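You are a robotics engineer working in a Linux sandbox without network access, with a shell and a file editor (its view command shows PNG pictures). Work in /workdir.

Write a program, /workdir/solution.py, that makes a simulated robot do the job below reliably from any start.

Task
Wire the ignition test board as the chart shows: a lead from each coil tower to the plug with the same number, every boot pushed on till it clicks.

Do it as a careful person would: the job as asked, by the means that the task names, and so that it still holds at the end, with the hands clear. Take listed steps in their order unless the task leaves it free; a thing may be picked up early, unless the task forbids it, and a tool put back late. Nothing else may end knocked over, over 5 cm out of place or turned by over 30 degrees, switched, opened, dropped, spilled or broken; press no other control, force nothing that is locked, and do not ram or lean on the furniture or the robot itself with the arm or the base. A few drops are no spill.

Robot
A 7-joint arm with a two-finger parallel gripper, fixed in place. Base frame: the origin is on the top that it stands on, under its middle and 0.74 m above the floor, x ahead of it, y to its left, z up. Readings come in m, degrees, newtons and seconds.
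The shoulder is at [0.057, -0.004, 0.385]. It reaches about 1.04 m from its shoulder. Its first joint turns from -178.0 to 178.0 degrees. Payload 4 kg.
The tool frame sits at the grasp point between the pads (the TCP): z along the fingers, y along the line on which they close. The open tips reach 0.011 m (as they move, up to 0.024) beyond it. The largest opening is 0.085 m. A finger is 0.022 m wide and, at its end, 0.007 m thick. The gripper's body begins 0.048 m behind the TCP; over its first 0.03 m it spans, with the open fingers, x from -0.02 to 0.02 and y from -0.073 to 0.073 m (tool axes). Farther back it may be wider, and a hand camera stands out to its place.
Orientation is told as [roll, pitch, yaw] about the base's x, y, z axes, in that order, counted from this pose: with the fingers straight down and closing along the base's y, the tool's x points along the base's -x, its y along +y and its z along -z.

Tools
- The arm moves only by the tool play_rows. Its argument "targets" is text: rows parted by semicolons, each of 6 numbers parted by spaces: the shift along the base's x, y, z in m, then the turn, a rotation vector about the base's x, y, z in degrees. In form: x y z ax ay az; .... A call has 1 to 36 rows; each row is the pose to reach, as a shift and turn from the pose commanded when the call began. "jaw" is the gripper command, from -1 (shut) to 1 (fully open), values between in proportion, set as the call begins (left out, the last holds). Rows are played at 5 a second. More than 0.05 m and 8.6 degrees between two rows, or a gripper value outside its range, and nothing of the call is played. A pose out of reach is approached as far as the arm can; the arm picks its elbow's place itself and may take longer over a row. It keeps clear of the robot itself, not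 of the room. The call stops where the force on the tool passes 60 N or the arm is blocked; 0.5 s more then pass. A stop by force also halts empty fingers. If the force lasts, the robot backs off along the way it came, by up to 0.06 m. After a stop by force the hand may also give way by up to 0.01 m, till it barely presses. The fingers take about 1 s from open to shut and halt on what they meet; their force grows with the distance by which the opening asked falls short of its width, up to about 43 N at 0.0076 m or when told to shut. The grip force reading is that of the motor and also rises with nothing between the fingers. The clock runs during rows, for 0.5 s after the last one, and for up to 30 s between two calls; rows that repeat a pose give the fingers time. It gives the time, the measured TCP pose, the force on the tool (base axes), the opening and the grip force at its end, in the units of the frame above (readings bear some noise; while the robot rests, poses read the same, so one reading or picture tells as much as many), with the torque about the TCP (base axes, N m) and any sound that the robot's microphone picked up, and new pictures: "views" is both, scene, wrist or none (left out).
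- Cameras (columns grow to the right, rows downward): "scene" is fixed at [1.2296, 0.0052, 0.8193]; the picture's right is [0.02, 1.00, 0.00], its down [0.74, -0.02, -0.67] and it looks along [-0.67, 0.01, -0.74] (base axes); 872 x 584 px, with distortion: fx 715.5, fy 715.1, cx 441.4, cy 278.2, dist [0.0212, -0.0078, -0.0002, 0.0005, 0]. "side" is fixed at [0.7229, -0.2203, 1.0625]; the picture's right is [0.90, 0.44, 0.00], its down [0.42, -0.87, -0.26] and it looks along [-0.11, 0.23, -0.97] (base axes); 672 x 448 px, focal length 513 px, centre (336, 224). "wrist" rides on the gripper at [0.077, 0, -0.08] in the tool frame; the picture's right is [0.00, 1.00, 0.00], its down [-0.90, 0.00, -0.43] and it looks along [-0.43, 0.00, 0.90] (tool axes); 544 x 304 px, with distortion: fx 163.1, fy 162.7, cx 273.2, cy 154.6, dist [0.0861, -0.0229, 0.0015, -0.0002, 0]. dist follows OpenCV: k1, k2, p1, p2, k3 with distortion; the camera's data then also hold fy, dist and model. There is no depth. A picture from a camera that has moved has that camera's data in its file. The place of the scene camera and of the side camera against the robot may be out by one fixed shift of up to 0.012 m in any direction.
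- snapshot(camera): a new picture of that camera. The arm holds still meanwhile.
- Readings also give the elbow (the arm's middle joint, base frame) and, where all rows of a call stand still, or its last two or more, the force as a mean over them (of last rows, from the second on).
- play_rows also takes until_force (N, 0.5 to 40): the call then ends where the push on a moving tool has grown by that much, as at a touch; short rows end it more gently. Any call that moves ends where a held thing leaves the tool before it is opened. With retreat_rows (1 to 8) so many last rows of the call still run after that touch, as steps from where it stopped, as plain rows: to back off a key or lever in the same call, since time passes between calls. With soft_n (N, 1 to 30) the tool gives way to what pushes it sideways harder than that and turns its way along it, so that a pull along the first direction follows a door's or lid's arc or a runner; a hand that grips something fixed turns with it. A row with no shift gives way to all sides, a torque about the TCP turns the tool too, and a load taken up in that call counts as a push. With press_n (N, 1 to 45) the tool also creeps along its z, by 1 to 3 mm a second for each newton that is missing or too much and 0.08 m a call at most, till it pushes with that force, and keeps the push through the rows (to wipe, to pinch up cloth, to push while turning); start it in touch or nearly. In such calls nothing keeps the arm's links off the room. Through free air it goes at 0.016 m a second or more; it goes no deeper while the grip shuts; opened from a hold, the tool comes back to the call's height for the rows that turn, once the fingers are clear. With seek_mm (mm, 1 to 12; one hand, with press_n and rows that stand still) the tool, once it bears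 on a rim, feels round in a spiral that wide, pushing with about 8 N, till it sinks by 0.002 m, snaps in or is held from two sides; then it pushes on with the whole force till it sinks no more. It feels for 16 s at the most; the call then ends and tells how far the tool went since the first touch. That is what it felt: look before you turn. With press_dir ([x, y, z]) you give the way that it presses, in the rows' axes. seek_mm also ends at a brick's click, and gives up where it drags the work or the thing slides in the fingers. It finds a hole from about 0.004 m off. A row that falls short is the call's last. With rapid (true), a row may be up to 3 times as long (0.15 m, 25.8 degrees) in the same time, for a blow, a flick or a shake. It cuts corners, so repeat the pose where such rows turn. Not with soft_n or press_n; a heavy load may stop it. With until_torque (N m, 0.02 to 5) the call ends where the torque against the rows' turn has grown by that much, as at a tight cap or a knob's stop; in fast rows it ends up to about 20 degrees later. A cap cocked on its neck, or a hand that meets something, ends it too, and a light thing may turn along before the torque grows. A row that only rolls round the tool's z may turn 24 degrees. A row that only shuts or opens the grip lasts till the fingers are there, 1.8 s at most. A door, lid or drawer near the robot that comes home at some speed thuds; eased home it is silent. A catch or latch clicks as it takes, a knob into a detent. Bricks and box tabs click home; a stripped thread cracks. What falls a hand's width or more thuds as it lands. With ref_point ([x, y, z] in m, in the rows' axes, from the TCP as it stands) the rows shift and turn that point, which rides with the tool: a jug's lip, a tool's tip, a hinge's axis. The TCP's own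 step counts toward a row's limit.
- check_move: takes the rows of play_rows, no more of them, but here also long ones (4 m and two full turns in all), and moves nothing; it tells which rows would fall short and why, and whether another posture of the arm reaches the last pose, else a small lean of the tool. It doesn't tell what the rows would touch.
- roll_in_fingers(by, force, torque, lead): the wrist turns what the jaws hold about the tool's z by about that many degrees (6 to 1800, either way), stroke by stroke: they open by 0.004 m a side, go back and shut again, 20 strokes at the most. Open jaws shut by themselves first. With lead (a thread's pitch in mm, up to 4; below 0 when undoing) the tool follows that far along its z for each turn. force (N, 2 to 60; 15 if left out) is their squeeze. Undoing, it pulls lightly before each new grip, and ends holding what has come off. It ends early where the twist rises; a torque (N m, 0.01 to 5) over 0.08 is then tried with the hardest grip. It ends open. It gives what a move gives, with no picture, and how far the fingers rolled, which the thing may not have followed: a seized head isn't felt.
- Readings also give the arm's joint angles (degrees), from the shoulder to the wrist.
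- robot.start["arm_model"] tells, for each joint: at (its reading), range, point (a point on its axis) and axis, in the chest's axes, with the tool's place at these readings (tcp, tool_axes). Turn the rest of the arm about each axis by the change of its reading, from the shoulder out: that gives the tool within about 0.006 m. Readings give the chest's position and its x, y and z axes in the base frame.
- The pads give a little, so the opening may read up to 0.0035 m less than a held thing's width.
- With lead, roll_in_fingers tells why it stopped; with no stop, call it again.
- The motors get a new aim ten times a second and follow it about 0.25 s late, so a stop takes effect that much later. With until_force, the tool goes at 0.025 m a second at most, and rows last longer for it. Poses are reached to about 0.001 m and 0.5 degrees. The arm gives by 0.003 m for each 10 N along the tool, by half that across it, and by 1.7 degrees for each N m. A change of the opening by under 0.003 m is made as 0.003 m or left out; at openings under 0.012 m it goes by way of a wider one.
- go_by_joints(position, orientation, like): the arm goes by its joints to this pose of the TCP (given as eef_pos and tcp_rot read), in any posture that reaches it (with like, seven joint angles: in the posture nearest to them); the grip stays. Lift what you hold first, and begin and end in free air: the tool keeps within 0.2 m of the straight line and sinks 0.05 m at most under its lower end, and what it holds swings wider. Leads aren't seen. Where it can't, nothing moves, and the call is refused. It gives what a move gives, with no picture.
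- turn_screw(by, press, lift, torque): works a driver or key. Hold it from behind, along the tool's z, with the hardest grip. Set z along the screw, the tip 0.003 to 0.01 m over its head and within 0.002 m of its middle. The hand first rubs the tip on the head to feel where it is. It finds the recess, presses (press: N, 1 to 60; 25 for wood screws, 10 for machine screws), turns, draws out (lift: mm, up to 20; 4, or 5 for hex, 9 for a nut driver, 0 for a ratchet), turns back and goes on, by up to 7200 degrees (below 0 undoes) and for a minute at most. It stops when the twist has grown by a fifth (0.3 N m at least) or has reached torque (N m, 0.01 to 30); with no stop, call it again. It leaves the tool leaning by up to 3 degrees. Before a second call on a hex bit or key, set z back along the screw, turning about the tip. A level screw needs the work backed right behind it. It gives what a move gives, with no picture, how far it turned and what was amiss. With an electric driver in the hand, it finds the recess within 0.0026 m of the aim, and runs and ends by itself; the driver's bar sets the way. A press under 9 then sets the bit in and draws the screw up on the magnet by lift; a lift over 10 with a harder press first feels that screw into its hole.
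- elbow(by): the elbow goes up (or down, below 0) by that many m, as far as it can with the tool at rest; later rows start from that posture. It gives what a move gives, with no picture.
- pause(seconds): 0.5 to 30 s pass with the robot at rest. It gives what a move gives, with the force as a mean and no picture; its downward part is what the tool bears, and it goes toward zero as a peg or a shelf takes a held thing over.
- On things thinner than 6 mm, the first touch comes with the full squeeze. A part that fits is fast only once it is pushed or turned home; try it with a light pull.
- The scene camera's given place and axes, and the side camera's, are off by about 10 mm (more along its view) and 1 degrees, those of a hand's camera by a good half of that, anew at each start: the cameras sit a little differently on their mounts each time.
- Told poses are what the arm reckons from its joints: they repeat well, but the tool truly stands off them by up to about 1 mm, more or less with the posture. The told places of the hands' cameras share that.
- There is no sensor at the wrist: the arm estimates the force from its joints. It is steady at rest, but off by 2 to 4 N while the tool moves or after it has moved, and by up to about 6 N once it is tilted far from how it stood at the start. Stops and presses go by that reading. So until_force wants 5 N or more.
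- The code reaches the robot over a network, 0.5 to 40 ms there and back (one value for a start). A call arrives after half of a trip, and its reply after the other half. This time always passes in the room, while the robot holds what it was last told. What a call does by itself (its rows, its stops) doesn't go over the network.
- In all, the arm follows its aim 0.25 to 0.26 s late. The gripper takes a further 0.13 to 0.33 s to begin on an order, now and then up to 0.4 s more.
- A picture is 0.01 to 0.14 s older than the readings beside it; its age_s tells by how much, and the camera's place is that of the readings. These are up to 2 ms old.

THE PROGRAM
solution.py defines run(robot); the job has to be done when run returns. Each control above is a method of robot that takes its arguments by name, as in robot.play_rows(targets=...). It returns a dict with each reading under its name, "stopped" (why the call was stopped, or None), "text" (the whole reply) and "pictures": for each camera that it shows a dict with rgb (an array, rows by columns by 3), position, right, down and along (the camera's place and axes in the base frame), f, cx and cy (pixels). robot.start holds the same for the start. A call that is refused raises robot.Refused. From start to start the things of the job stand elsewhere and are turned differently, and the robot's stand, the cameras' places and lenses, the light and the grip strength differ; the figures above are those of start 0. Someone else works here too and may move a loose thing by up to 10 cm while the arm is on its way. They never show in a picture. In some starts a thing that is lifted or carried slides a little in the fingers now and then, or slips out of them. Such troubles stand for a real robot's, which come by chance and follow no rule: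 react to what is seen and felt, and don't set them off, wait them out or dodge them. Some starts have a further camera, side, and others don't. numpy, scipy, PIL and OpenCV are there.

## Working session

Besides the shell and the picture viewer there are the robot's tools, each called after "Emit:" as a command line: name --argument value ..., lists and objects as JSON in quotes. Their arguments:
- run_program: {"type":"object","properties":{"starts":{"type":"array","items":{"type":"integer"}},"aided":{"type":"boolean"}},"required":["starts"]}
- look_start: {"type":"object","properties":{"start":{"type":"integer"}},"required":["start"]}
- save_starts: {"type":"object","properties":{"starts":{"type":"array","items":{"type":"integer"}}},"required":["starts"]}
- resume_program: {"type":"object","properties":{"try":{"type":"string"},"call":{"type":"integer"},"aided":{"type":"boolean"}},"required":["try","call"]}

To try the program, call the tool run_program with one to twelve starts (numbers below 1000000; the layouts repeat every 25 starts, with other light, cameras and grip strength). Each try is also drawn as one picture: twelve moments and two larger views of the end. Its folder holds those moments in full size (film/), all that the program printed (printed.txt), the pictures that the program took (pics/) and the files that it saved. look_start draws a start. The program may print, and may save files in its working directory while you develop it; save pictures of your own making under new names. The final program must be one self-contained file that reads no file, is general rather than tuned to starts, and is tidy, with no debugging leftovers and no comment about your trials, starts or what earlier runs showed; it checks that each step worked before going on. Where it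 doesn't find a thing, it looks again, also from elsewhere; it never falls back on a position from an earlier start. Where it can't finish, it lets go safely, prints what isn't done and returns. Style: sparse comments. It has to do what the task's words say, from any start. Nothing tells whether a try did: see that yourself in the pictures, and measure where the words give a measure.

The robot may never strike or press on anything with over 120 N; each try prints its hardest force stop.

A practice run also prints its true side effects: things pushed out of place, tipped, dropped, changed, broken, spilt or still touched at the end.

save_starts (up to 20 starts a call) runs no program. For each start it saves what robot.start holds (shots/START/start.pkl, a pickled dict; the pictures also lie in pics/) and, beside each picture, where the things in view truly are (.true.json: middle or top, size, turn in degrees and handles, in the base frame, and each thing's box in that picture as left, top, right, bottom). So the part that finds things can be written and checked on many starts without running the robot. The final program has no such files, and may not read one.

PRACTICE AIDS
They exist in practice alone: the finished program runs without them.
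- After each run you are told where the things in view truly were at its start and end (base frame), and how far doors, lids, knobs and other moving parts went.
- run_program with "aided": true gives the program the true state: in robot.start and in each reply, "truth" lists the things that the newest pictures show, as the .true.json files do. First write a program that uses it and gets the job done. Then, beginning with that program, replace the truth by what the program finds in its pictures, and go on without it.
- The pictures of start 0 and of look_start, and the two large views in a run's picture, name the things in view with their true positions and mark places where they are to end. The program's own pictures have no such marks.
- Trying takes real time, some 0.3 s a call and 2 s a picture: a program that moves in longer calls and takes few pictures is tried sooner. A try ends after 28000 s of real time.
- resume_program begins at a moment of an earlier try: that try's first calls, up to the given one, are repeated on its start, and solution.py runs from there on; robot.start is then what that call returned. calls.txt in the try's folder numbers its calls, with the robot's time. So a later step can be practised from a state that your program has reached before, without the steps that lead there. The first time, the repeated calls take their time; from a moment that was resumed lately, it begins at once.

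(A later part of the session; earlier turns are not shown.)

```bash
cd /workdir; cat src/6_plan.py
```

```text
SEAT_DEPTH = {"grey": 0.0175, "black": 0.033}
GRIP_PLACES = {"grey": (0.016, 0.021), "black": (0.024, 0.034, 0.044)}
GRIP_SLANTS = [(np.radians(slant), side) for side, slants in ((1, (15, 25, 35, 45, 52)), (-1, (5, 15, 25)))
               for slant in slants]
CABLE_SLANTS = [(side * np.radians(slant), side) for side in (1, -1) for slant in (-20, 0, 20, 35, 48, 60)]
APPROACH, RETREAT, HOVER, LIFT = 0.06, 0.14, 0.05, 0.07
# The black boot of a lead that hangs from its upright grey boot is this far aside and below.
HANG_ASIDE, HANG_DROP = 0.1, 0.25
TETHER = 0.36

Grasp = namedtuple("Grasp", "position R opening approach lifted")
Choice = namedtuple("Choice", "cost grasp grip yaw hovering spot")
Plan = namedtuple("Plan", "cost grasp way choice spot", defaults=[None] * 4)
NO_PLAN = Plan(np.inf)


def cheapest(options, default=None):
    return min(options, key=lambda option: option[0], default=default)


def hand_axes(axis, outward, slant, side):
    """Tool axes for a hold across an axis from one side of it; side 1 has the camera toward the axis' head."""
    cos, sin = np.cos(slant)[..., None], np.sin(slant)[..., None]
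    return frame(sin * axis - cos * outward, np.asarray(side)[..., None] * (cos * axis + sin * outward))


def steeper(position, R, degrees, pivot):
    """The tool pose turned about a point so that the fingers point more steeply down."""
    tilt = turn(np.radians(degrees) * unit(np.cross(UP, R[:, 2])))
    return pivot + tilt @ (position - pivot), tilt @ R


def curl_of(line):
    """1 where a line turns to the left, seen from above, and -1 where it turns to the right."""
    steps = np.diff(line, axis=0)
    return np.sign(np.cross(steps[:-1], steps[1:])[:, 2].sum() + 1e-12)


class Grip:
    """Where a boot sits in the tool frame, and the side to which its cable bends."""

    def __init__(self, boot, curl, position, R):
        self.kind = boot.kind
        self.mouth, self.tail, self.axis = (boot.mouth - position) @ R, (boot.tail - position) @ R, boot.axis @ R
        self.lever = self.mouth[0] / self.axis[0]
        self.bend = curl * unit(np.cross(boot.axis, UP)) @ R

    def spheres(self):
        line = self.mouth - np.arange(0.008, BOOT_LENGTH[self.kind], 0.012)[:, None] * self.axis
        return np.vstack([hand_spheres(2 * BOOT_RADIUS[self.kind]),
                          np.column_stack([line, np.full(len(line), BOOT_RADIUS[self.kind])])])

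    def upright(self, mouth, yaw):
        """The tool poses that hold the boot upright with its mouth at a point."""
        R = frame(-UP, heading(yaw)) @ frame(self.axis, np.array([0.0, 1.0, 0.0])).T
        return mouth - R @ self.mouth, R

    def hanging(self, R):
        """The side on which the rest of the lead hangs from the upright boot."""
        return level(level(R @ self.bend) + 0.27 * level(R[..., 2]))

    def setting_down(self, R, spot):
        """The tool position at which the hanging lead's free boot stands on a spot."""
        return spot - HANG_ASIDE * self.hanging(R) + (HANG_DROP - 0.03) * UP - R @ self.mouth

    def winding(self, position, R, anchor):
        """How far the hand is on the side of the boot to which the cable runs to its fixed end."""
        axis, z = R @ self.axis, R[..., 2]
        outward, halfway = unit(dot(z, axis)[..., None] * axis - z), unit(axis - UP)
        side = outward - 2 * dot(outward, halfway)[..., None] * halfway
        return over(dot(side, level(anchor - position)) - 0.15)


def reaching(world, kin, position, R, shifts):
    """For each pose its best postures after some shifts, and its worst strain over them."""
    q, strain = kin.postures(position, R)
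    q, strain = q[np.arange(len(q)), strain.argmin(1)], np.where(np.isfinite(strain.min(1)), 0, np.inf)
    postures = []
    for shift in shifts:
        moved, error = kin.follow(q, position + shift, R, 6)
        clear = world.link_room(kin, moved) > 0.035
        strain = np.maximum(strain, np.where(clear & (error < 0.001), kin.strain(moved), np.inf))
        postures.append(moved)
    return postures, strain


def crowding(world, spheres, position, R, shifts, least):
    """The cost of the hand's nearness to other things, over a few shifts of each pose."""
    points = np.stack([spheres_at(spheres, position + shift, R) for shift in shifts], 1)
    gap = world.gaps(points, spheres[:, 3])
    body = gap[..., spheres[:, 2] < -0.015].min((1, 2))
    cost = np.where(gap.min((1, 2)) > least, 100 * over(0.013 - body), np.inf)
    cost += 30 * over(world.poking(points, spheres[:, 3]) + 0.002).sum(1)
    return cost + 10 * brushing(points, spheres[:, 3], world.cable, 0.004).sum(1)


def insertions(world, kin, grip, seat):
    """The ways to push a held boot onto its seat: their costs, turns about the vertical and hovering postures."""
    yaws = np.radians(np.arange(0, 360, 12))
    position, R = grip.upright(seat, yaws)
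    shifts = [-back * R[..., 2] for back in (0, 0.025, APPROACH)] + [0.02 * UP, HOVER * UP]
    cost = crowding(world, hand_spheres(2 * BOOT_RADIUS[grip.kind] + 0.01), position, R, shifts, 0.001)
    free = np.isfinite(cost)
    postures, strain = reaching(world, kin, position[free], R[free], [HOVER * UP, shifts[2][free], -0.005 * UP])
    good = np.isfinite(strain)
    return (cost[free] + strain)[good], yaws[free][good], postures[0][good]


def find_grasps(world, kin, centres, axes, radius, slants):
    """The grasps of a round part at some places and slants: each with its cost, and the place and slant it uses."""
    rolls = np.radians(np.arange(0, 360, 12))
    place, shape, roll = grid(range(len(centres)), range(len(slants)), range(len(rolls))).T
    slant, side = np.array(slants)[shape].T
    R = hand_axes(axes[place], apply(frame(axes, UP + 1e-3 * world.back)[place], heading(rolls[roll])), slant, side)
    openings = 2 * radius + np.array([0.016, 0.009])
    shut, opened = hand_spheres(2 * radius), [hand_spheres(opening) for opening in openings]
    tips = np.vstack([s[s[:, 2] > 0.015] for s in (shut, opened[0])])
    depth = np.full(len(R), 0.014)
    for _ in range(5):
        position = centres[place] - depth[:, None] * R[..., 2]
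        depth += over(0.0012 - world.gaps(spheres_at(tips, position, R), tips[:, 3]).min(1))
    bite = (tip_reach(2 * radius) - depth) * np.cos(slant) + PAD_HALF_WIDTH * np.abs(np.sin(slant))
    bite -= 0.0048 if radius > CABLE_RADIUS else 0
    keep = np.flatnonzero((bite > 0) & (R[:, 2, 2] < 0.1))
    position, R = (centres[place] - depth[:, None] * R[..., 2])[keep], R[keep]
    costs = []
    for opening, spheres in zip(openings, opened):
        cost = crowding(world, spheres, position, R, [-back * R[..., 2] for back in (0, 0.02, APPROACH)], 0.0005)
        fingers = np.vstack([s[s[:, 2] > -0.015] for s in (spheres, shut)])
        caught = brushing(spheres_at(fingers, position, R), fingers[:, 3], world.cable, 0.001)
        costs.append(cost + 90 * caught + 70 * (openings[0] - opening))
    cost = np.min(costs, axis=0) + 350 * over(0.0045 - bite[keep])
    cost += 0.3 * crowding(world, shut, position, R, [share * LIFT * UP for share in (0, 0.5, 1)], 0.0005)
    free = np.flatnonzero(np.isfinite(cost))
    (approach, lifted, _), strain = reaching(world, kin, position[free], R[free],
                                             [-APPROACH * R[free][..., 2], LIFT * UP, 0 * UP])
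    opening = openings[np.argmin(costs, axis=0)]
    return [(cost[i] + strain[k], Grasp(position[i], R[i], opening[i], approach[k], lifted[k]), place[keep[i]], shape[keep[i]])
            for k, i in enumerate(free) if np.isfinite(strain[k])]


def landings(world, seat):
    """Open spots on the robot's side for the free boot of a lead that is fixed at this seat, and their costs."""
    angle, length = grid(np.radians(np.arange(0, 360, 10)), np.arange(0.2, 0.31, 0.02)).T
    spots = seat * [1, 1, 0] + length[:, None] * heading(angle)
    body = spots[:, None] - np.array([0.02, 0.07])[:, None] * heading(angle)[:, None]
    cost = 0.6 * world.ground_cost(body).sum(1) + 120 * (length - 0.25) ** 2
    cost += 25 * over(0.14 - (spots - world.board.origin) @ world.near)
    cost += 25 * brushing(body[:, 1:] + np.array([0.08, 0.14, 0.2])[:, None] * UP, 0.03, world.arches, 0.02)
    best = np.argsort(cost)[:min(40, np.isfinite(cost).sum())]
    return spots[best], cost[best]


def landing_costs(world, kin, grip, yaws, seat, spots, costs):
    """For each turn of the hand and each spot, the cost of leaving the free boot there."""
    R, toward = grip.upright(seat, yaws)[1], level(spots - seat)
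    agrees = grip.hanging(R) @ toward.T
    low = grip.setting_down(R[:, None], spots)
    hand = low[..., None, :] - np.array([-0.015, 0.02, 0.07])[:, None] * R[:, None, None, :, 2]
    costs = costs + 100 * over(world.poking(hand, np.array([0.03, 0.04, 0.06])))
    wrist = low - kin.hand * R[:, None, :, 2] - kin.shoulder
    folded = 0.32 - np.minimum(norm(wrist), norm(wrist + 0.12 * UP))
    costs = np.where(folded < 0.04, costs + 30 * over(folded), np.inf)
    behind = -level(R[..., 2]) @ toward.T
    return costs + 2 * (1 - agrees) + 8 * over(0.7 - agrees) + 8 * over(behind) + 12 * over(-0.85 - behind)


def fitting_choices(world, kin, boot, seat, anchor, noise):
    """The likeliest grasps and insertions for a boot; anchor is the tail of the lead's other boot if that is on."""
    line = world.lines[boot]
    places = np.array(GRIP_PLACES[boot.kind])[:, None]
    grasps = find_grasps(world.without(line[:3], [boot]), kin, boot.mouth - places * boot.axis,
                         np.tile(boot.axis, (len(places), 1)), boot.radius, GRIP_SLANTS)
    rest = world.lifted(boot)
    spots, spot_costs = landings(rest, seat)
    choices, best, known = [], np.inf, {}
    for cost, grasp, *kind in sorted(grasps, key=lambda option: option[0]):
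        if cost > best + 1:
            break
        grip = Grip(boot, curl_of(line), grasp.position, grasp.R)
        if tuple(kind) not in known:
            known[tuple(kind)] = insertions(rest, kin, grip, seat)
        costs, yaws, hovering = known[tuple(kind)]
        costs = (cost + noise() + costs + 0.2 * norm(grasp.lifted - hovering))[:, None]
        if anchor is None:
            costs = costs + landing_costs(rest, kin, grip, yaws, seat, spots, spot_costs)
        else:
            costs += 8 * (grip.winding(*grasp[:2], anchor) + grip.winding(*grip.upright(seat, yaws), anchor))[:, None]
        for i in np.argsort(costs.min(1))[:4] if costs.size else ():
            spot = spots[costs[i].argmin()] if anchor is None else None
            choices.append(Choice(costs[i].min(), grasp, grip, yaws[i], hovering[i], spot))
            best = min(best, choices[-1].cost)
    return sorted((choice for choice in choices if np.isfinite(choice.cost)), key=lambda choice: choice.cost)


def hanging_hazard(world, length):
    """The cost of dragging a hanging lead over the bench or through what stands on it, or of holding it past the edge."""
    def hazard(places, axes):
        column = places[..., None, :] - np.linspace(0.3, 1, 5)[:, None] * length * UP
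        cost = 3 * brushing(column, 0.045, world.arches, 0.02).sum(1)
        cost += 3 * over(0.04 - blocks_distance(world.board.to_local(column[..., -1, :]) - 0.03 * UP)).sum(1)
        cost += over(0.08 - world.room_distance(column)).sum((1, 2)) + over(axes[..., 2, 2] + 0.2).sum(1)
        cost += 2 * over(-0.16 - world.board.to_local(places)[..., 1]).sum(1)
        return cost + 50 * (norm(np.diff(places[..., :2], axis=1)) * over(length + 0.06 - places[:, 1:, 2])).sum(1)

    return hazard


def tether_hazard(world, anchor, length, grip=None):
    """The cost of pulling a cable taut, of dragging it through the arches and of winding it round the hand."""
    def hazard(places, axes):
        ends = places + axes @ grip.tail if grip else places
        stretch = norm(ends - anchor)
        cost = 25 * over(stretch - np.maximum(length, stretch[:, :1])).sum(1)
        share = np.linspace(0.25, 0.85, 5)[:, None]
        line = anchor + share * (ends[..., None, :] - anchor) + 0.07 * np.sin(np.pi * share) * UP
        cost += 1.5 * (brushing(line, 0.0, world.arches, 0.02) * ramp(ends[..., 2], 0.4, 0.15)).sum(1)
        return cost + 0.6 * grip.winding(ends, axes, anchor).sum(1) if grip else cost

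    return hazard


def first_carry(world, kin, choice, seat):
    """Lets the lead hang over its spot, sets its free boot down there and goes on to the tower."""
    grip, spheres = choice.grip, choice.grip.spheres()
    R = grip.upright(seat, choice.yaw)[1]
    low = grip.setting_down(R, choice.spot)
    q = kin.follow(choice.hovering, low, R, 12)[0]
    rising, cost = along(world, kin, q, low + np.linspace(0, 0.12, 4)[:, None] * UP, R, spheres, 0.01)
    if not np.isfinite(cost):
        return np.inf, None
    before, lifting = best_way(world, kin, choice.grasp.lifted, rising[-1], spheres, (0.3, 0.38, 0.46),
                               hanging_hazard(world, HANG_DROP))
    after, onward = best_way(world, kin, rising[0], choice.hovering, spheres, (0, 0.2, 0.26, 0.31),
                             tether_hazard(world, choice.spot + 0.07 * UP, TETHER - 0.05))
    if lifting is None or onward is None:
        return np.inf, None
    return cost + 0.5 * (before + after), np.vstack([lifting, rising[-2:0:-1], onward])


def second_carry(world, kin, choice, anchor):
    cost, way = best_way(world, kin, choice.grasp.lifted, choice.hovering, choice.grip.spheres(),
                         (0.17, 0.22, 0.27, 0.32, 0.37), tether_hazard(world, anchor, TETHER, choice.grip))
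    return 0.5 * cost, way


def plan_fitting(world, kin, boot, seat, anchor, noise):
    """The best whole plan for taking a boot to its seat, out of a few unlike choices."""
    rest, best, tried = world.lifted(boot), NO_PLAN, []
    for choice in fitting_choices(world, kin, boot, seat, anchor, noise):
        if choice.cost > best.cost - 1.5 or len(tried) >= (8 if best is NO_PLAN else 5):
            break
        postures = np.r_[choice.grasp.lifted, choice.hovering]
        if all(norm(postures - other) > 0.55 for other in tried):
            tried.append(postures)
            cost, way = first_carry(rest, kin, choice, seat) if anchor is None else second_carry(rest, kin, choice, anchor)
            best = cheapest([best, Plan(choice.cost + cost, choice.grasp, way, choice, choice.spot)])
    return best


def best_curl(world, kin, seat):
    """The cost of seating the grey boot of a lead that lies well, and the way that such a lead has to curl."""
    spots, spot_costs = landings(world, seat)
    boot = Boot("grey", GRIP_PLACES["grey"][1] * world.near, world.near)
    options = [(np.inf, 1)]
    for slant, side in GRIP_SLANTS:
        R = hand_axes(boot.axis, UP, slant, side)
        grips = {curl: Grip(boot, curl, -0.016 * R[:, 2], R) for curl in (1, -1)}
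        costs, yaws, _ = insertions(world, kin, grips[1], seat)
        options += [((costs[:, None] + landing_costs(world, kin, grip, yaws, seat, spots, spot_costs)).min(initial=np.inf),
                     curl) for curl, grip in grips.items()]
    return cheapest(options)


def cable_grasps(world, kin, boot, wanted, leeway, noise):
    """A few unlike grasps of a cable near a wanted distance from its boot: cost, grasp, distance and way along it."""
    line = world.lines[boot]
    lengths = np.r_[0, np.cumsum(norm(np.diff(line, axis=0)))]
    seen = world.cable.query(line)[0] < 0.004
    places = np.array([i for i in range(3, len(line) - 3, 1 + int(leeway / 0.08))
                       if seen[i - 1:i + 2].all() and abs(lengths[i] - wanted) < leeway])
    if len(places) == 0:
        return []
    centres = np.array([world.cloud[norm(world.cloud - line[i]) < 0.0075].mean(0) for i in places])
    costs = 1.5 * np.abs(lengths[places] - wanted) / leeway + 400 * over(-centres[:, 2])
    costs += 6 * over(-0.2 - world.board.to_local(centres)[:, 1])
    centres[:, 2] = np.maximum(centres[:, 2], CABLE_RADIUS + 0.0005)
    axes = unit(line[places + 2] - line[places - 2])
    options = [(cost + costs[i] + 3 * abs(grasp.R[2, 1]) + noise(), grasp, lengths[places[i]], axes[i])
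               for cost, grasp, i, _ in find_grasps(world.without(line), kin, centres, axes, CABLE_RADIUS, CABLE_SLANTS)]
    kept = []
    for option in sorted(options, key=lambda option: option[0]):
        if len(kept) < 4 and all(norm(option[1].lifted - other[1].lifted) > 0.5 for other in kept):
            kept.append(option)
    return kept


def plan_laying(world, kin, grasp, stations, R, costs, heights, hazard):
    """Out of some rows of positions that lay a held cable down, the best one with the way to its beginning."""
    spheres = hand_spheres(0.025)
    (q,), strain = reaching(world, kin, stations[-1], R, [0 * UP])
    costs = costs + strain + 0.2 * norm(q - grasp.lifted)
    best = np.argsort(costs)[:min(60, np.isfinite(costs).sum())]
    rising, cost = along(world, kin, q[best], stations[::-1, best], R[best], spheres, 0.004)
    cost += costs[best] - strain[best]
    plans = [NO_PLAN]
    for i in np.argsort(cost)[:min(3, np.isfinite(cost).sum())]:
        extra, way = best_way(world, kin, grasp.lifted, rising[i, -1], spheres, heights, hazard)
        if way is not None:
            spot = stations[:, best[i]].mean(0) * [1, 1, 0]
            plans.append(Plan(cost[i] + 0.5 * extra, grasp, np.vstack([way, rising[i, -2::-1]]), spot=spot))
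    return cheapest(plans)


def lying_places(world, kin, grey_leg, black_leg):
    """Places on the robot's side for a folded lead: its bend, the way from its boots to there, and the costs."""
    x, y, angle = grid(np.arange(0.18, 0.51, 0.03), np.arange(-0.19, 0.1, 0.03), np.radians(np.arange(0, 360, 15))).T
    bends, ways = world.board.origin + x[:, None] * world.near + y[:, None] * world.back, heading(angle)
    lengths = np.linspace(0, max(grey_leg, black_leg), 8)[:, None]
    sides = np.array([-1, 1])[:, None, None] * (0.035 + 0.12 * lengths) * np.cross(UP, ways)[:, None, None]
    body = bends[:, None, None] + sides - lengths * ways[:, None, None]
    local = world.board.to_local(body)
    grey = bends - (grey_leg - 0.02) * ways
    cost = world.ground_cost(grey[:, None] + sides[:, :, -1]).mean(1) + 5 * over(-0.13 - local[..., 1]).sum((1, 2))
    cost += 8 * over(0.03 - world.boot_distance(body + 0.01 * UP)).sum((1, 2))
    cost += 6 * brushing(body, 0.015, world.cable, 0).sum(1) + 4 * over(0.04 - blocks_distance(local)).sum((1, 2))
    fits = (blocks_distance(local) > 0.01) & (world.room_distance(body + 0.07 * UP) > 0.03) & (local[..., 1] > -0.21)
    cost[~(fits & (np.abs(local[..., 0]) < 0.55)).all((1, 2))] = np.inf
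    best = np.argsort(cost)[:min(200, np.isfinite(cost).sum())]
    bends, ways, grey, cost = bends[best], ways[best], grey[best], cost[best]
    for slant in np.radians([35, 48]):
        R = hand_axes(-ways, UP, slant, 1)
        position = grey + 0.011 * UP - 0.017 * R[..., 2]
        strain = reaching(world, kin, position, R, [0 * UP, LIFT * UP])[1]
        strain += crowding(world, hand_spheres(0.04), position, R, [0.01 * UP, LIFT * UP, -APPROACH * R[..., 2]], 0)
        cost += 0.6 * np.minimum(strain, 4)
    return bends, ways, cost


def plan_fetch(world, kin, boot, curl, noise):
    """Takes a lead by its middle and lays it on the robot's side, curling the given way from its grey boot."""
    rest, best = world.lifted(boot), NO_PLAN
    for cost, grasp, held, axis in cable_grasps(world, kin, boot, CABLE_LENGTH / 2, 0.06, noise):
        if cost > best.cost - 3:
            break
        if boot.kind == "black":
            held, axis = CABLE_LENGTH - held, -axis
        legs = held + BOOT_LENGTH["grey"] - 0.025, CABLE_LENGTH - held + BOOT_LENGTH["black"] - 0.025
        bends, ways, costs = lying_places(rest, kin, *legs)
        # A lead that is held off its middle hangs askew.
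        askew = axis @ level(world.lines[boot][[0, -1]].mean(0) - grasp.position)
        ways = ways @ turn(0.22 * curl * np.tanh(5 * askew) * UP).T
        R = frame(UP, curl * np.cross(UP, ways)) @ frame(UP, axis).T @ grasp.R
        righting = np.cross(UP, R[..., 2])
        R = np.vstack([turn(share * righting) @ R for share in (0, 0.4, 0.8)])
        costs = np.concatenate([costs + 1.5 * share ** 2 * dot(righting, righting) for share in (0, 0.4, 0.8)])
        bends, ways, hang = np.tile(bends, (3, 1)), np.tile(ways, (3, 1)), max(legs)
        curve = np.array([[1.07, 1.22], [1.03, 1.0], [0.8, 0.85], [0.52, 0.62], [0.24, 0.36], [0, 0.13]]) * hang
        stations = bends - curve[:, :1, None] * ways + curve[:, 1:, None] * UP
        plan = plan_laying(rest, kin, grasp, stations, R, cost + costs, hang + np.array([0.07, 0.16, 0.26, 0.35]),
                           hanging_hazard(rest, hang))
        best = cheapest([best, plan])
    return best


def plan_drag(world, kin, boot, noise):
    """Draws a lead that can't be taken by its middle over the bench, to where it lies in easy reach."""
    rest, best = world.lifted(boot), NO_PLAN
    line = world.lines[boot]
    outline = np.vstack([boot.mouth, line[::3]]) * [1, 1, 0]
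    shifts = grid(np.arange(-0.24, 0.25, 0.04), np.arange(-0.24, 0.25, 0.04), [0])
    for cost, grasp, _, _ in cable_grasps(world, kin, boot, 0.15, 0.3, noise):
        shift, angle = grid(range(len(shifts)), np.radians([-30, 0, 30])).T
        low, turns = grasp.position + shifts[shift.astype(int)], turn(angle[:, None] * UP)
        body = low[:, None] + (outline - grasp.position) @ transposed(turns)
        costs = cost + np.minimum(rest.ground_cost(body), 8).mean(1) + angle ** 2 + 3 * norm(low - grasp.position)
        costs += 40 * over(0.06 - norm(low - grasp.position))
        fits = (blocks_distance(rest.board.to_local(body)) > 0.015) & (rest.room_distance(body + 0.03 * UP) > 0.02)
        costs[~fits.all(1) | ((low - rest.board.origin) @ rest.near * ((boot.middle - rest.board.origin) @ rest.near) < 0)] = np.inf
        stations = low + np.array([LIFT, 0.01])[:, None, None] * UP
        best = cheapest([best, plan_laying(rest, kin, grasp, stations, turns @ grasp.R, costs, (0,), None)])
    return best


def plan_shift(world, kin, fixed, noise):
    """Takes a half fitted lead by its cable and lays its free boot on an open spot, pointing away from the other."""
    rest, best = world.lifted(fixed), NO_PLAN
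    spots, spot_costs = landings(rest, fixed.mouth)
    for cost, grasp, held, axis in cable_grasps(world, kin, fixed, CABLE_LENGTH - 0.08, 0.12, noise):
        if cost > best.cost - 3:
            break
        hang = CABLE_LENGTH - held + BOOT_LENGTH[OTHER[fixed.kind]]
        spot, dip, roll = grid(range(len(spots)), np.radians([15, 35, 55]), np.radians([-35, 0, 35])).T
        spot = spot.astype(int)
        outward = level(spots[spot] - fixed.mouth)
        onward = np.cos(dip)[:, None] * outward - np.sin(dip)[:, None] * UP
        R = turn(roll[:, None] * onward) @ frame(onward, UP) @ frame(axis, -grasp.R[:, 2]).T
        R = R @ grasp.R
        low = spots[spot] - 0.85 * hang * unit(onward - 0.4 * UP)
        stations = low + np.array([0.1, 0.05, 0])[:, None, None] * UP
        costs = cost + spot_costs[spot] + roll ** 2 + 40 * over(norm(stations[0] - fixed.tail) - 0.8 * held)
        hanging, tether = hanging_hazard(rest, hang), tether_hazard(rest, fixed.tail, 0.8 * held)
        plan = plan_laying(rest, kin, grasp, stations, R, costs, hang + np.array([0.04, 0.1, 0.16]),
                           lambda *way: hanging(*way) + tether(*way))
        best = cheapest([best, plan])
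    return best
```

```bash
cd /workdir; cat src/7_job.py; cat dev/hooks.py
```

```text
OVER_BOARD = (-0.17, 0.17, -0.17, 0.08, 0.33)
HELD_WIDTH = {"grey": (0.012, 0.025), "black": (0.01, 0.022), "cable": (0.0012, 0.009)}
SAFE_TUG = 7.0


class Job:
    def __init__(self, robot):
        self.arm = Arm(robot)
        self.kin = self.arm.kin
        self.random = np.random.default_rng(1)
        self.world = self.error = None
        self.seats = {}
        self.setbacks = self.moves = self.jolts = self.tug = 0

    def noise(self):
        """A random cost that makes each new attempt differ from the last."""
        return self.random.random() * min(0.6 * self.setbacks, 2.5)

    def travel(self, goals):
        """Takes the empty hand to the first of some postures that has an easy way, else to the easiest."""
        arm, best = self.arm, (np.inf, None)
        for goal in goals:
            best = cheapest([best, free_way(self.world, arm, goal)])
            if best[0] < 1.5:
                break
        if best[1] is not None:
            guard = {"until_force": min(self.tug, 40)} if self.tug else {}
            through = arm.run(self.world, best[1], 0.045, 8.0, **guard)
            self.tug *= 0 if through else 1.12
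            return through
        if arm.position[2] < 0.3:
            arm.move(arm.position + 0.04 * UP - 0.02 * arm.R[:, 2], None, 0.005, until_force=12)
        return False

    def pictures(self, centre, radius, distance, facing=UP, rolled=0.0, keep_out=None):
        """Yields hand camera pictures of a patch of the bench, each from another side."""
        arm, earlier = self.arm, []
        for _ in range(14):
            goals = viewpoints(self.world, arm, self.random, (centre, radius, distance, facing), earlier, rolled, keep_out)
            if self.travel(itertools.islice(goals, 0, 16, 4)):
                if arm.opening < FULL_OPENING - 0.004:
                    arm.set_opening(FULL_OPENING)
                earlier.append(View(arm.snapshot("wrist")))
                yield earlier[-1].picture

    def sights(self, count, *patch, **options):
        pictures = itertools.islice(self.pictures(*patch, **options), count)
        return [Sight(p, self.error, self.world.board) for p in pictures]

    def look(self, count, *patch, **options):
        sights = self.sights(count, *patch, **options)
        if len(sights) < 3:
            return
        seated = self.world.seated
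        for key, boot in list(seated.items()) if self.arm.jolts > self.jolts else ():
            if boot.looks_off(sights) and boot.looks_off(self.sights(5, boot.middle, 0.03, 0.2)):
                del seated[key]
        self.world.update(sights)

    def survey(self, *sides):
        """Looks over the robot's side of the board (1), the board itself (0) or its far side (-1)."""
        board, near = self.world.board, self.world.near
        for side in sides:
            if side:
                self.look(6, board.to_base([0, -0.07, 0]) + 0.32 * side * near, 0.16, 0.27)
            else:
                self.look(6, board.to_base([0, -0.05, 0.13]), 0.15, 0.27, keep_out=OVER_BOARD)
                self.jolts = self.arm.jolts

    def look_closer(self, boot, count, *patch):
        """The same boot after a closer look; None where it is no longer there."""
        self.look(count, *patch)
        same = [b for b in self.world.loose if b.kind == boot.kind and norm(b.middle - boot.middle) < 0.02]
        return same[0] if same else None

    def rough_boards(self):
        """Yields where the board seems to be, looking for it from several places."""
        arm, under = self.arm, self.arm.position * [1, 1, 0]
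        for share, height in ((1, 0.37), (0.75, 0.5), (1, 0.56)):
            arm.move(share * under + height * UP, jaw=1.0)
            yield from filter(None, (find_board(View(arm.snapshot(camera))) for camera in ("scene", "wrist")))

    def measure_board(self):
        """Finds the board's place and the hand camera's error; returns the pictures that it took."""
        for rough in self.rough_boards():
            self.world, pictures = World(rough, self.kin.shoulder), []
            for picture in self.pictures(rough.to_base([0.03, -0.03, 0.05]), 0.11, 0.21, UP, 2.5):
                pictures.append(picture)
                result = len(pictures) >= 6 and calibrate(pictures, rough)
                if result:
                    self.error, self.world.board = result
                    return pictures
        raise Unfinished("the board was not found")

    def read_board(self, pictures):
        """Reads the numbers of the towers and plugs, from more pictures where these leave a doubt."""
        board = self.world.board
        for _ in range(4):
            views = [View(p, self.error) for p in pictures]
            towers, tower_margin = read_numbers(views, board, TOWERS * [1.97, 1, 0] + [0, 0.001, 0.05], True)
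            plugs, plug_margin = read_numbers(views, board, PLUGS * [1, 0, 0] + [0, -0.1415, 0.03], False)
            if min(tower_margin, plug_margin) > 0.5:
                break
            pictures += itertools.islice(self.pictures(board.to_base([0, -0.06, 0.04]), 0.1, 0.16), 3)
        else:
            raise Unfinished("the numbers on the board could not be read")
        for kind, numbers, tips in (("grey", towers, TOWERS), ("black", plugs, PLUGS)):
            for number, tip in zip(numbers, tips):
                self.seats[kind, number] = board.to_base(tip) - SEAT_DEPTH[kind] * UP

    def measure_chart(self):
        board, sights = self.world.board, []
        for picture in self.pictures(board.to_base([0, 0.15, 0.1]), 0.14, 0.32, board.R @ unit([0, -1, 1.2])):
            sights.append(Sight(picture, self.error, board))
            chart, quality = find_chart(sights[-3:], board) if len(sights) > 1 else (None, 0)
            if quality > 0.55 - 0.02 * len(sights):
                self.world.chart = chart
                return

    def holds(self, kind):
        return HELD_WIDTH[kind][0] < self.arm.opening < HELD_WIDTH[kind][1]

    def take(self, grasp, kind, boot):
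        """Grasps a boot or its cable, unless it has been moved, and lifts it a little."""
        arm, position, R = self.arm, grasp.position, grasp.R
        arm.set_opening(grasp.opening)
        if not self.travel([grasp.approach]):
            return False
        sights = 6 * [Sight(arm.snapshot("wrist"), self.error, self.world.board, arm.opening)]
        if kind != "cable" and boot.shown(sights) > 3 and boot.evidence(sights) < 0.3:
            return False
        arm.move(position - 0.02 * R[:, 2], R, 0.015)
        arm.move(position + (0.0015 if kind == "cable" else 0) * R[:, 2], R, 0.005, until_force=12)
        arm.set_opening(0)
        if self.holds(kind):
            arm.move(position + LIFT * UP, R, 0.015)
        if not self.holds(kind):
            self.let_go(grasp.opening)
        return self.holds(kind)

    def carry(self, plan, kind, boot):
        """Takes a boot or its cable along a planned way; what doesn't get there is put back."""
        if not self.take(plan.grasp, kind, boot):
            return False
        self.world = self.world.lifted(boot)
        if self.arm.run(self.world, plan.way) and self.holds(kind):
            return True
        self.put_back(plan.grasp, kind)
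        return False

    def put_back(self, grasp, kind):
        arm = self.arm
        if self.holds(kind):
            there = norm(arm.position - grasp.position) < LIFT + 0.03
            arm.move(grasp.position + 0.003 * UP if there else arm.position * [1, 1, 0], None, 0.005, until_force=10)
        self.let_go(grasp.opening)

    def let_go(self, opening, way_in=None):
        """Opens the fingers and draws them straight back, as far as there is room."""
        arm = self.arm
        arm.move(arm.position, arm.R)
        arm.set_opening(opening)
        start, R = arm.position, arm.R
        for back in (RETREAT, 0.1, APPROACH):
            stations = start - np.linspace(APPROACH, back, 3)[:, None] * R[:, 2]
            if along(self.world, self.kin, arm.q, stations, R, hand_spheres(opening), 0.012)[1] < 1.5:
                break
        arm.move(stations[-1], R, 0.005, until_force=SAFE_TUG)
        if arm.stopped and way_in is not None:
            self.back_out(start, way_in)
        self.tug = SAFE_TUG

    def back_out(self, start, way_in):
        """Sheds a cable that the hand has caught by going out as it came in."""
        arm, way = self.arm, way_in[::-1]
        way = way[np.logical_and.accumulate(norm(self.kin.forward(way)[0] - start) < 0.25)]
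        arm.move(start + 0.01 * UP, None, 0.005, until_force=SAFE_TUG)
        arm.follow(self.world, np.vstack([arm.q, way]), until_force=SAFE_TUG)

    def push_on(self, grip, seat, yaw):
        """Feels for the socket and pushes the boot on, righting it where it jams; True once it has clicked."""
        arm, clicks, depth = self.arm, self.arm.clicks, SEAT_DEPTH[grip.kind]
        position, R = grip.upright(seat, yaw)
        held, forward, lean = seat + grip.lever * UP, level(R[:, 2]), 0.0
        for _ in range(2):
            # The hand gives way under the push, so it starts a little steeper.
            start, leaned = steeper(*steeper(position, R, lean, held), 2.5, seat)
            start = start + (depth + 0.006) * UP
            arm.move(start + 0.02 * UP, leaned, 0.015)
            if not self.holds(grip.kind):
                break
            arm.move(start, leaned, 0.005, until_force=12)
            arm.stand(3, press_n=26, press_dir=[0, 0, -1], seek_mm=7)
            # A boot that has turned in the fingers is on its socket, but not where it was reckoned to be.
            mouth = arm.position + arm.R @ grip.mouth
            lean = np.clip(-0.75 * np.degrees((mouth - seat) @ forward / grip.lever), -14, 14)
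            entered = -0.004 < (mouth - seat)[2] < depth - 0.002
            for extra in (0, 5, -5) if entered else ():
                if arm.clicks == clicks:
                    home, leaned = steeper(*steeper(position, R, lean, held), extra, seat)
                    arm.move(home * [1, 1, 0] + arm.position[2] * UP, leaned, 0.002, 2.0)
                    arm.move(home - 0.012 * UP, leaned, 0.003, until_force=25)
            if arm.clicks > clicks:
                return True
            arm.move(arm.position * [1, 1, 0] + (start[2] + 0.02) * UP, None, 0.005)
            if not entered:
                break
        return False

    def fit(self, boot, key, plan, anchor):
        """Takes a boot to its tower or plug and pushes it on."""
        seat, choice = self.seats[key], plan.choice
        done = self.carry(plan, boot.kind, boot)
        if done and not self.push_on(choice.grip, seat, choice.yaw):
            self.arm.follow(self.world, plan.way[::-1])
            self.put_back(plan.grasp, boot.kind)
            done = False
        if not done:
            self.survey(1, 0)
            return False
        self.world.seated[key] = Boot(boot.kind, seat, -UP)
        self.let_go(2 * boot.radius + 0.012, plan.way)
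        other_end = plan.spot if anchor is None else anchor
        self.world.expect_arch(self.world.seated[key].tail, other_end)
        self.look(6, (seat + other_end) / 2 * [1, 1, 0] + 0.13 * UP, 0.15, 0.27, keep_out=OVER_BOARD)
        return True

    def lay(self, plan, boot):
        """Moves a lead by its cable."""
        laid = plan is not NO_PLAN and self.carry(plan, "cable", boot)
        if laid:
            self.moves += 1
            self.let_go(0.025)
        return laid

    def fetch(self, boots, curl):
        """Lays one of these leads on the robot's side, curling the given way."""
        world = self.world
        boot = min(boots, key=lambda b: 3 * world.covered(b) + 3 * (b not in world.partner) + (b.kind == "black")
                   + 3 * norm(b.middle - world.board.origin) + self.noise())
        side = -1 if world.is_far(boot) else 1
        boot = self.look_closer(boot, 5, world.lines[boot].mean(0), 0.12, 0.19)
        plan = plan_fetch(self.world, self.kin, boot, curl, self.noise) if boot else NO_PLAN
        if plan.cost > 12 + 4 * self.moves + 2 * self.setbacks:
            dragged = boot is not None and self.lay(plan_drag(self.world, self.kin, boot, self.noise), boot)
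            self.survey(side)
            return dragged
        if not self.lay(plan, boot):
            self.survey(side)
            return False
        self.look(6, plan.spot, 0.15, 0.26)
        if not any(b.kind == "grey" and norm(b.middle - plan.spot) < 0.25 for b in self.world.loose):
            self.survey(1)
        return True

    def start_lead(self, number):
        """Fits the grey boot of the lead that lies best, or else lays a lead where and how it is needed."""
        world, seat = self.world, self.seats["grey", number]
        near = [b for b in world.loose if not world.is_far(b)]
        ideal, curl = best_curl(world, self.kin, seat)
        if not near:
            self.survey(*((-1,) if self.setbacks < 2 else (1, 0, -1)))
            return bool(self.world.loose) and self.fetch(self.world.loose, curl)
        options = [(choice.cost + 3 * world.covered(boot), boot) for boot in near if boot.kind == "grey"
                   for choice in fitting_choices(world, self.kin, boot, seat, None, self.noise)[:1]]
        cost, boot = cheapest(options, (np.inf, None))
        bearable = ideal + 5 + 3 * (len(near) > 2) + 3 * self.moves + self.setbacks
        if cost < bearable:
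            boot = self.look_closer(boot, 4, boot.middle, 0.06, 0.17)
            if boot is None:
                self.survey(1)
                return False
            plan = plan_fitting(self.world, self.kin, boot, seat, None, self.noise)
            if plan.cost < bearable + 5:
                return self.fit(boot, ("grey", number), plan, None)
        near = [b for b in self.world.loose if not world.is_far(b)]
        return bool(near) and self.fetch(near, curl)

    def free_end(self, fixed):
        """The loose boot that belongs to a fitted one."""
        world = self.world
        if world.partner.get(fixed) in world.loose:
            return world.partner[fixed]
        spare = [b for b in world.loose if b.kind != fixed.kind and b not in world.partner
                 and norm(b.tail - fixed.tail) < TETHER and world.lines[b][:, 2].max() > 0.1]
        return spare[0] if len(spare) == 1 else None

    def finish_lead(self, fixed, key):
        """Fits the other boot of a half fitted lead, or else moves it to where it can be taken."""
        boot = self.free_end(fixed)
        self.look(*((4, boot.middle, 0.06, 0.17) if boot else (6, self.world.lines[fixed][-1], 0.12, 0.22)))
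        if fixed not in self.world.seated.values():
            return False
        boot = self.free_end(fixed)
        if boot:
            plan = plan_fitting(self.world, self.kin, boot, self.seats[key], fixed.tail, self.noise)
            if plan.cost < 12 + 3 * self.moves + 2 * self.setbacks:
                return self.fit(boot, key, plan, fixed.tail)
        shifted = (boot or self.setbacks > 0) and self.lay(plan_shift(self.world, self.kin, fixed, self.noise), fixed)
        self.survey(0, 1)
        return shifted

    def open_numbers(self):
        """The leads still to do, in the order of their plugs from the far side on."""
        order = sorted(DIGITS, key=lambda n: self.seats["black", n] @ self.world.near)
        return [n for n in order if any((kind, n) not in self.world.seated for kind in OTHER)]

    def next_step(self):
        seated, numbers = self.world.seated, self.open_numbers()
        begun = [(kind, n) for kind, n in seated if n in numbers]
        if not begun:
            return self.start_lead(numbers[0])
        kind, number = begun[self.setbacks // 2 % len(begun)]
        return self.finish_lead(seated[kind, number], (OTHER[kind], number))

    def wire(self):
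        self.read_board(self.measure_board())
        self.measure_chart()
        self.survey(1)
        for _ in range(45):
            count = len(self.world.seated)
            self.setbacks += not self.next_step()
            if len(self.world.seated) > count:
                self.setbacks = self.moves = 0
            if self.arm.jolts > self.jolts and self.world.seated:
                self.survey(0)
            if not self.open_numbers() or self.setbacks + self.moves > 10:
                break
        if self.open_numbers():
            raise Unfinished(f"leads {sorted(self.open_numbers())} are not wired")


def run(robot):
    job = Job(robot)
    try:
        job.wire()
        print("All four leads are on and have clicked.")
    except Unfinished as reason:
        print(f"Not done: {reason}.")
import pickle, time, sys, traceback
np.set_printoptions(precision=2,suppress=True,linewidth=200)
LOG=open('log.txt','w'); CAP=2200
def say(*a): print(*a,file=LOG,flush=True)
class Proxy:
    def __init__(s,r): s.r=r; s.start=r.start; s.Refused=r.Refused; s.n=0; s.last=None; s.clock=0; s.log=open('replies.txt','w'); s.joints=0
    def __getattr__(s,name):
        f=getattr(s.r,name)
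        def g(**k):
            s.n+=1; s.joints+=name=='go_by_joints'
            try: out=f(**k)
            except s.Refused as e: say('REFUSED',s.n,name,str(e)[:150]); raise
            s.last=out; s.clock=out.get('clock',s.clock)
            for p in out.get('pictures',{}).values(): p['truth']=out.get('truth')
            kk={a:(b if a!='targets' else len(b.split(';'))) for a,b in k.items()} if name!='go_by_joints' else ''
            s.log.write(f"#{s.n} {name} {kk}\n{out['text']}\n"); s.log.flush()
            heard=[l[7:] for l in out['text'].splitlines() if l.startswith('heard')]
            heard+=[l for l in out['text'].splitlines() if 'leant' in l]
            short=[l[l.find('(row')+5:][:45] for l in out['text'].splitlines() if 'out of reach' in l]
            F=np.array(out.get('contact_force',[0,0,0]))
            if 'seek_mm' in k and heard==['snap']: return out
            if out.get('stopped') or heard or short or norm(F)>12:
                say(f'   ! #{s.n}',name[:4],'seek' if 'seek_mm' in k else f"uf{k['until_force']}" if 'until_force' in k else '',str(out.get('stopped') or '').replace('stopped in ','').replace('the force on the tool','F')[:48],*heard,*short,cm(np.array(out['eef_pos'])),F.round().astype(int),out.get('grip_width'))
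            return out
        return g
T0=time.time(); LOOKS=[0]
def boot_rec(b): return (b.kind,b.mouth,b.axis,b.quality)
def world_rec(w):
    return dict(board=w.board.pose,shoulder=w.shoulder,chart=w.chart and w.chart.pose,loose=[boot_rec(b) for b in w.loose],seated={k:boot_rec(b) for k,b in w.seated.items()},cloud=w.cloud.copy())
def cm(p): return '['+' '.join(str(int(x)) for x in np.round((JOB.world.board.to_local(p) if JOB.world else p)*100))+']'
def ang(v): return int(np.degrees(np.arctan2(*(v@JOB.world.board.R)[1::-1])))
def stamp(): return f'#{PROXY.n} t{PROXY.clock:.0f}'
_update=World.update
def update(w,sights,*a):
    before=world_rec(w); r=_update(w,sights,*a); LOOKS[0]+=1
    pickle.dump(dict(before=before,after=world_rec(w),pics=[s.picture for s in sights],error=JOB.error,q=JOB.arm.q,call=PROXY.n,seats=JOB.seats),open(f'look{LOOKS[0]:02d}.pkl','wb'))
    say(f' L{LOOKS[0]} {stamp()} n{len(sights)}:',' '.join(f"{b.kind[0]}{cm(b.middle)}{b.quality*10:.0f}{'S' if w.partner.get(b) in w.seated.values() else 'P' if b in w.partner else ''}" for b in w.loose))
    return r
World.update=update
_init=Job.__init__
def init(s,robot):
    global JOB,PROXY; JOB=s; s.world=None; PROXY=Proxy(robot); pickle.dump(robot.start,open('start.pkl','wb')); _init(s,PROXY)
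Job.__init__=init
def wrap(owner,name,before=None,after=None):
    f=getattr(owner,name) if owner else globals()[name]
    def g(*a,**k):
        if before: before(*a)
        r=f(*a,**k)
        if after: after(r,*a)
        return r
    if owner: setattr(owner,name,g)
    else: globals()[name]=g
def spy(tag,grip=None,**extra):
    arm=JOB.arm; r=PROXY.play_rows(targets='0 0 0 0 0 0',views='both'); T=[x for x in r.get('truth') or [] if 'boot' in x['name']]
    rec=dict(tag=tag,p=arm.position,R=arm.R,w=arm.opening,pics=r['pictures'],truth=r.get('truth'),error=JOB.error,board=JOB.world.board.pose,call=PROXY.n,**extra)
    if grip and T:
        rec['grip']=(grip.kind,grip.mouth,grip.axis,grip.bend)
        mid=arm.position+arm.R@(grip.mouth-BOOT_LENGTH[grip.kind]/2*grip.axis); t=min(T,key=lambda x:norm(x['centre']-mid))
        a=arm.R@grip.axis; y=arm.R[:,1]; n=np.cross(y,a); n*=np.sign(n@arm.R[:,2]); d=(t['centre']-mid)*1e3
        say(f"   spy #{PROXY.n} in hand {d@a:.0f} {d@y:.0f} {d@n:.0f} tilt {t['tilt']}")
    pickle.dump(rec,open(f'spy{PROXY.n:04d}.pkl','wb'))
def cap(s):
    if PROXY.clock>CAP: raise Unfinished('time cap')
def planned(name):
    def after(p,w,kin,b,*a):
        line=f'  {name} {b.kind[0]}{cm(b.middle)} {p.cost:.1f}'
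        if p.grasp:
            P,R=kin.forward(p.way)[:2]; line+=f' at {cm(p.grasp.position)}'
            if p.choice:
                c=p.choice; line+=f' ({c.cost:.1f}) h{ang(-R[-1][:,2])} dip{np.degrees(np.arcsin(-R[-1][2,2])):.0f}'
                line+=f' s{ang(c.grip.hanging(R[-1]))} spot{cm(c.spot)}' if c.spot is not None else f' mid{cm(P[24])}'
            else: line+=f' mid{cm(P[24])} to{cm(P[-1])} way{ang(P[-1]-P[-4])}'
        say(line)
    wrap(None,name,None,after)
for n in ('plan_fitting','plan_fetch','plan_drag','plan_shift'): planned(n)
wrap(Job,'next_step',cap)
wrap(Job,'start_lead',lambda s,n:say(f'START {n} {stamp()} sb{s.setbacks} mv{s.moves}'))
wrap(Job,'finish_lead',lambda s,f,k:say(f'FINISH {k[0]} {k[1]} {stamp()} sb{s.setbacks} mv{s.moves}'))
wrap(Job,'take',None,lambda r,s,*a:r or say(f'  take FAILED {stamp()} w{s.arm.opening}'))
wrap(Job,'put_back',lambda s,*a:(say(f'  put_back {stamp()} w{s.arm.opening} at {cm(s.arm.position)}'),spy('put_back')))
wrap(Job,'push_on',lambda s,g,*a:spy('hover',g),lambda r,s,g,*a:r or (say(f'  push FAILED {stamp()}'),spy('failed',g)))
wrap(Job,'carry',None,lambda r,s,p,kind,b:r and kind=='cable' and spy('laid'))
wrap(Arm,'run',None,lambda r,s,w,way,*a:r or say(f'  run FAILED {stamp()} {cm(s.kin.forward(way[0])[0])}->{cm(s.kin.forward(way[-1])[0])} w{s.opening}'))
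wrap(Job,'back_out',lambda s,*a:(say(f'  SNAG {stamp()}'),spy('snag')),lambda r,s,*a:(say(f'  backed out {stamp()} {cm(s.arm.position)}'),spy('out')))
wrap(Boot,'looks_off',None,lambda r,b,s:r and say(f'  looks off {b.kind}{cm(b.middle)} {b.evidence(s):.2f} {stamp()}'))
wrap(None,'free_way',None,lambda r,w,arm,g:r[0]>4 and np.isfinite(r[0]) and say(f'  way cost {r[0]:.1f} {cm(arm.position)}->{cm(arm.kin.forward(g)[0])} {stamp()}'))
wrap(None,'read_numbers',None,lambda r,*a:say('numbers',r[0],f'{r[1]:.2f}'))
wrap(None,'find_chart',None,lambda r,*a:say('chart',cm(r[0].origin),f'{r[1]:.2f}'))
_main=run
def run(robot):
    try: _main(robot)
    except Exception: say(traceback.format_exc()); print(traceback.format_exc()[-300:])
    say('END',stamp(),f'real {time.time()-T0:.0f} cpu {time.process_time():.0f} joints {PROXY.joints}',' '.join(f'{k[0]}{n}' for k,n in sorted(JOB.world.seated)))
```

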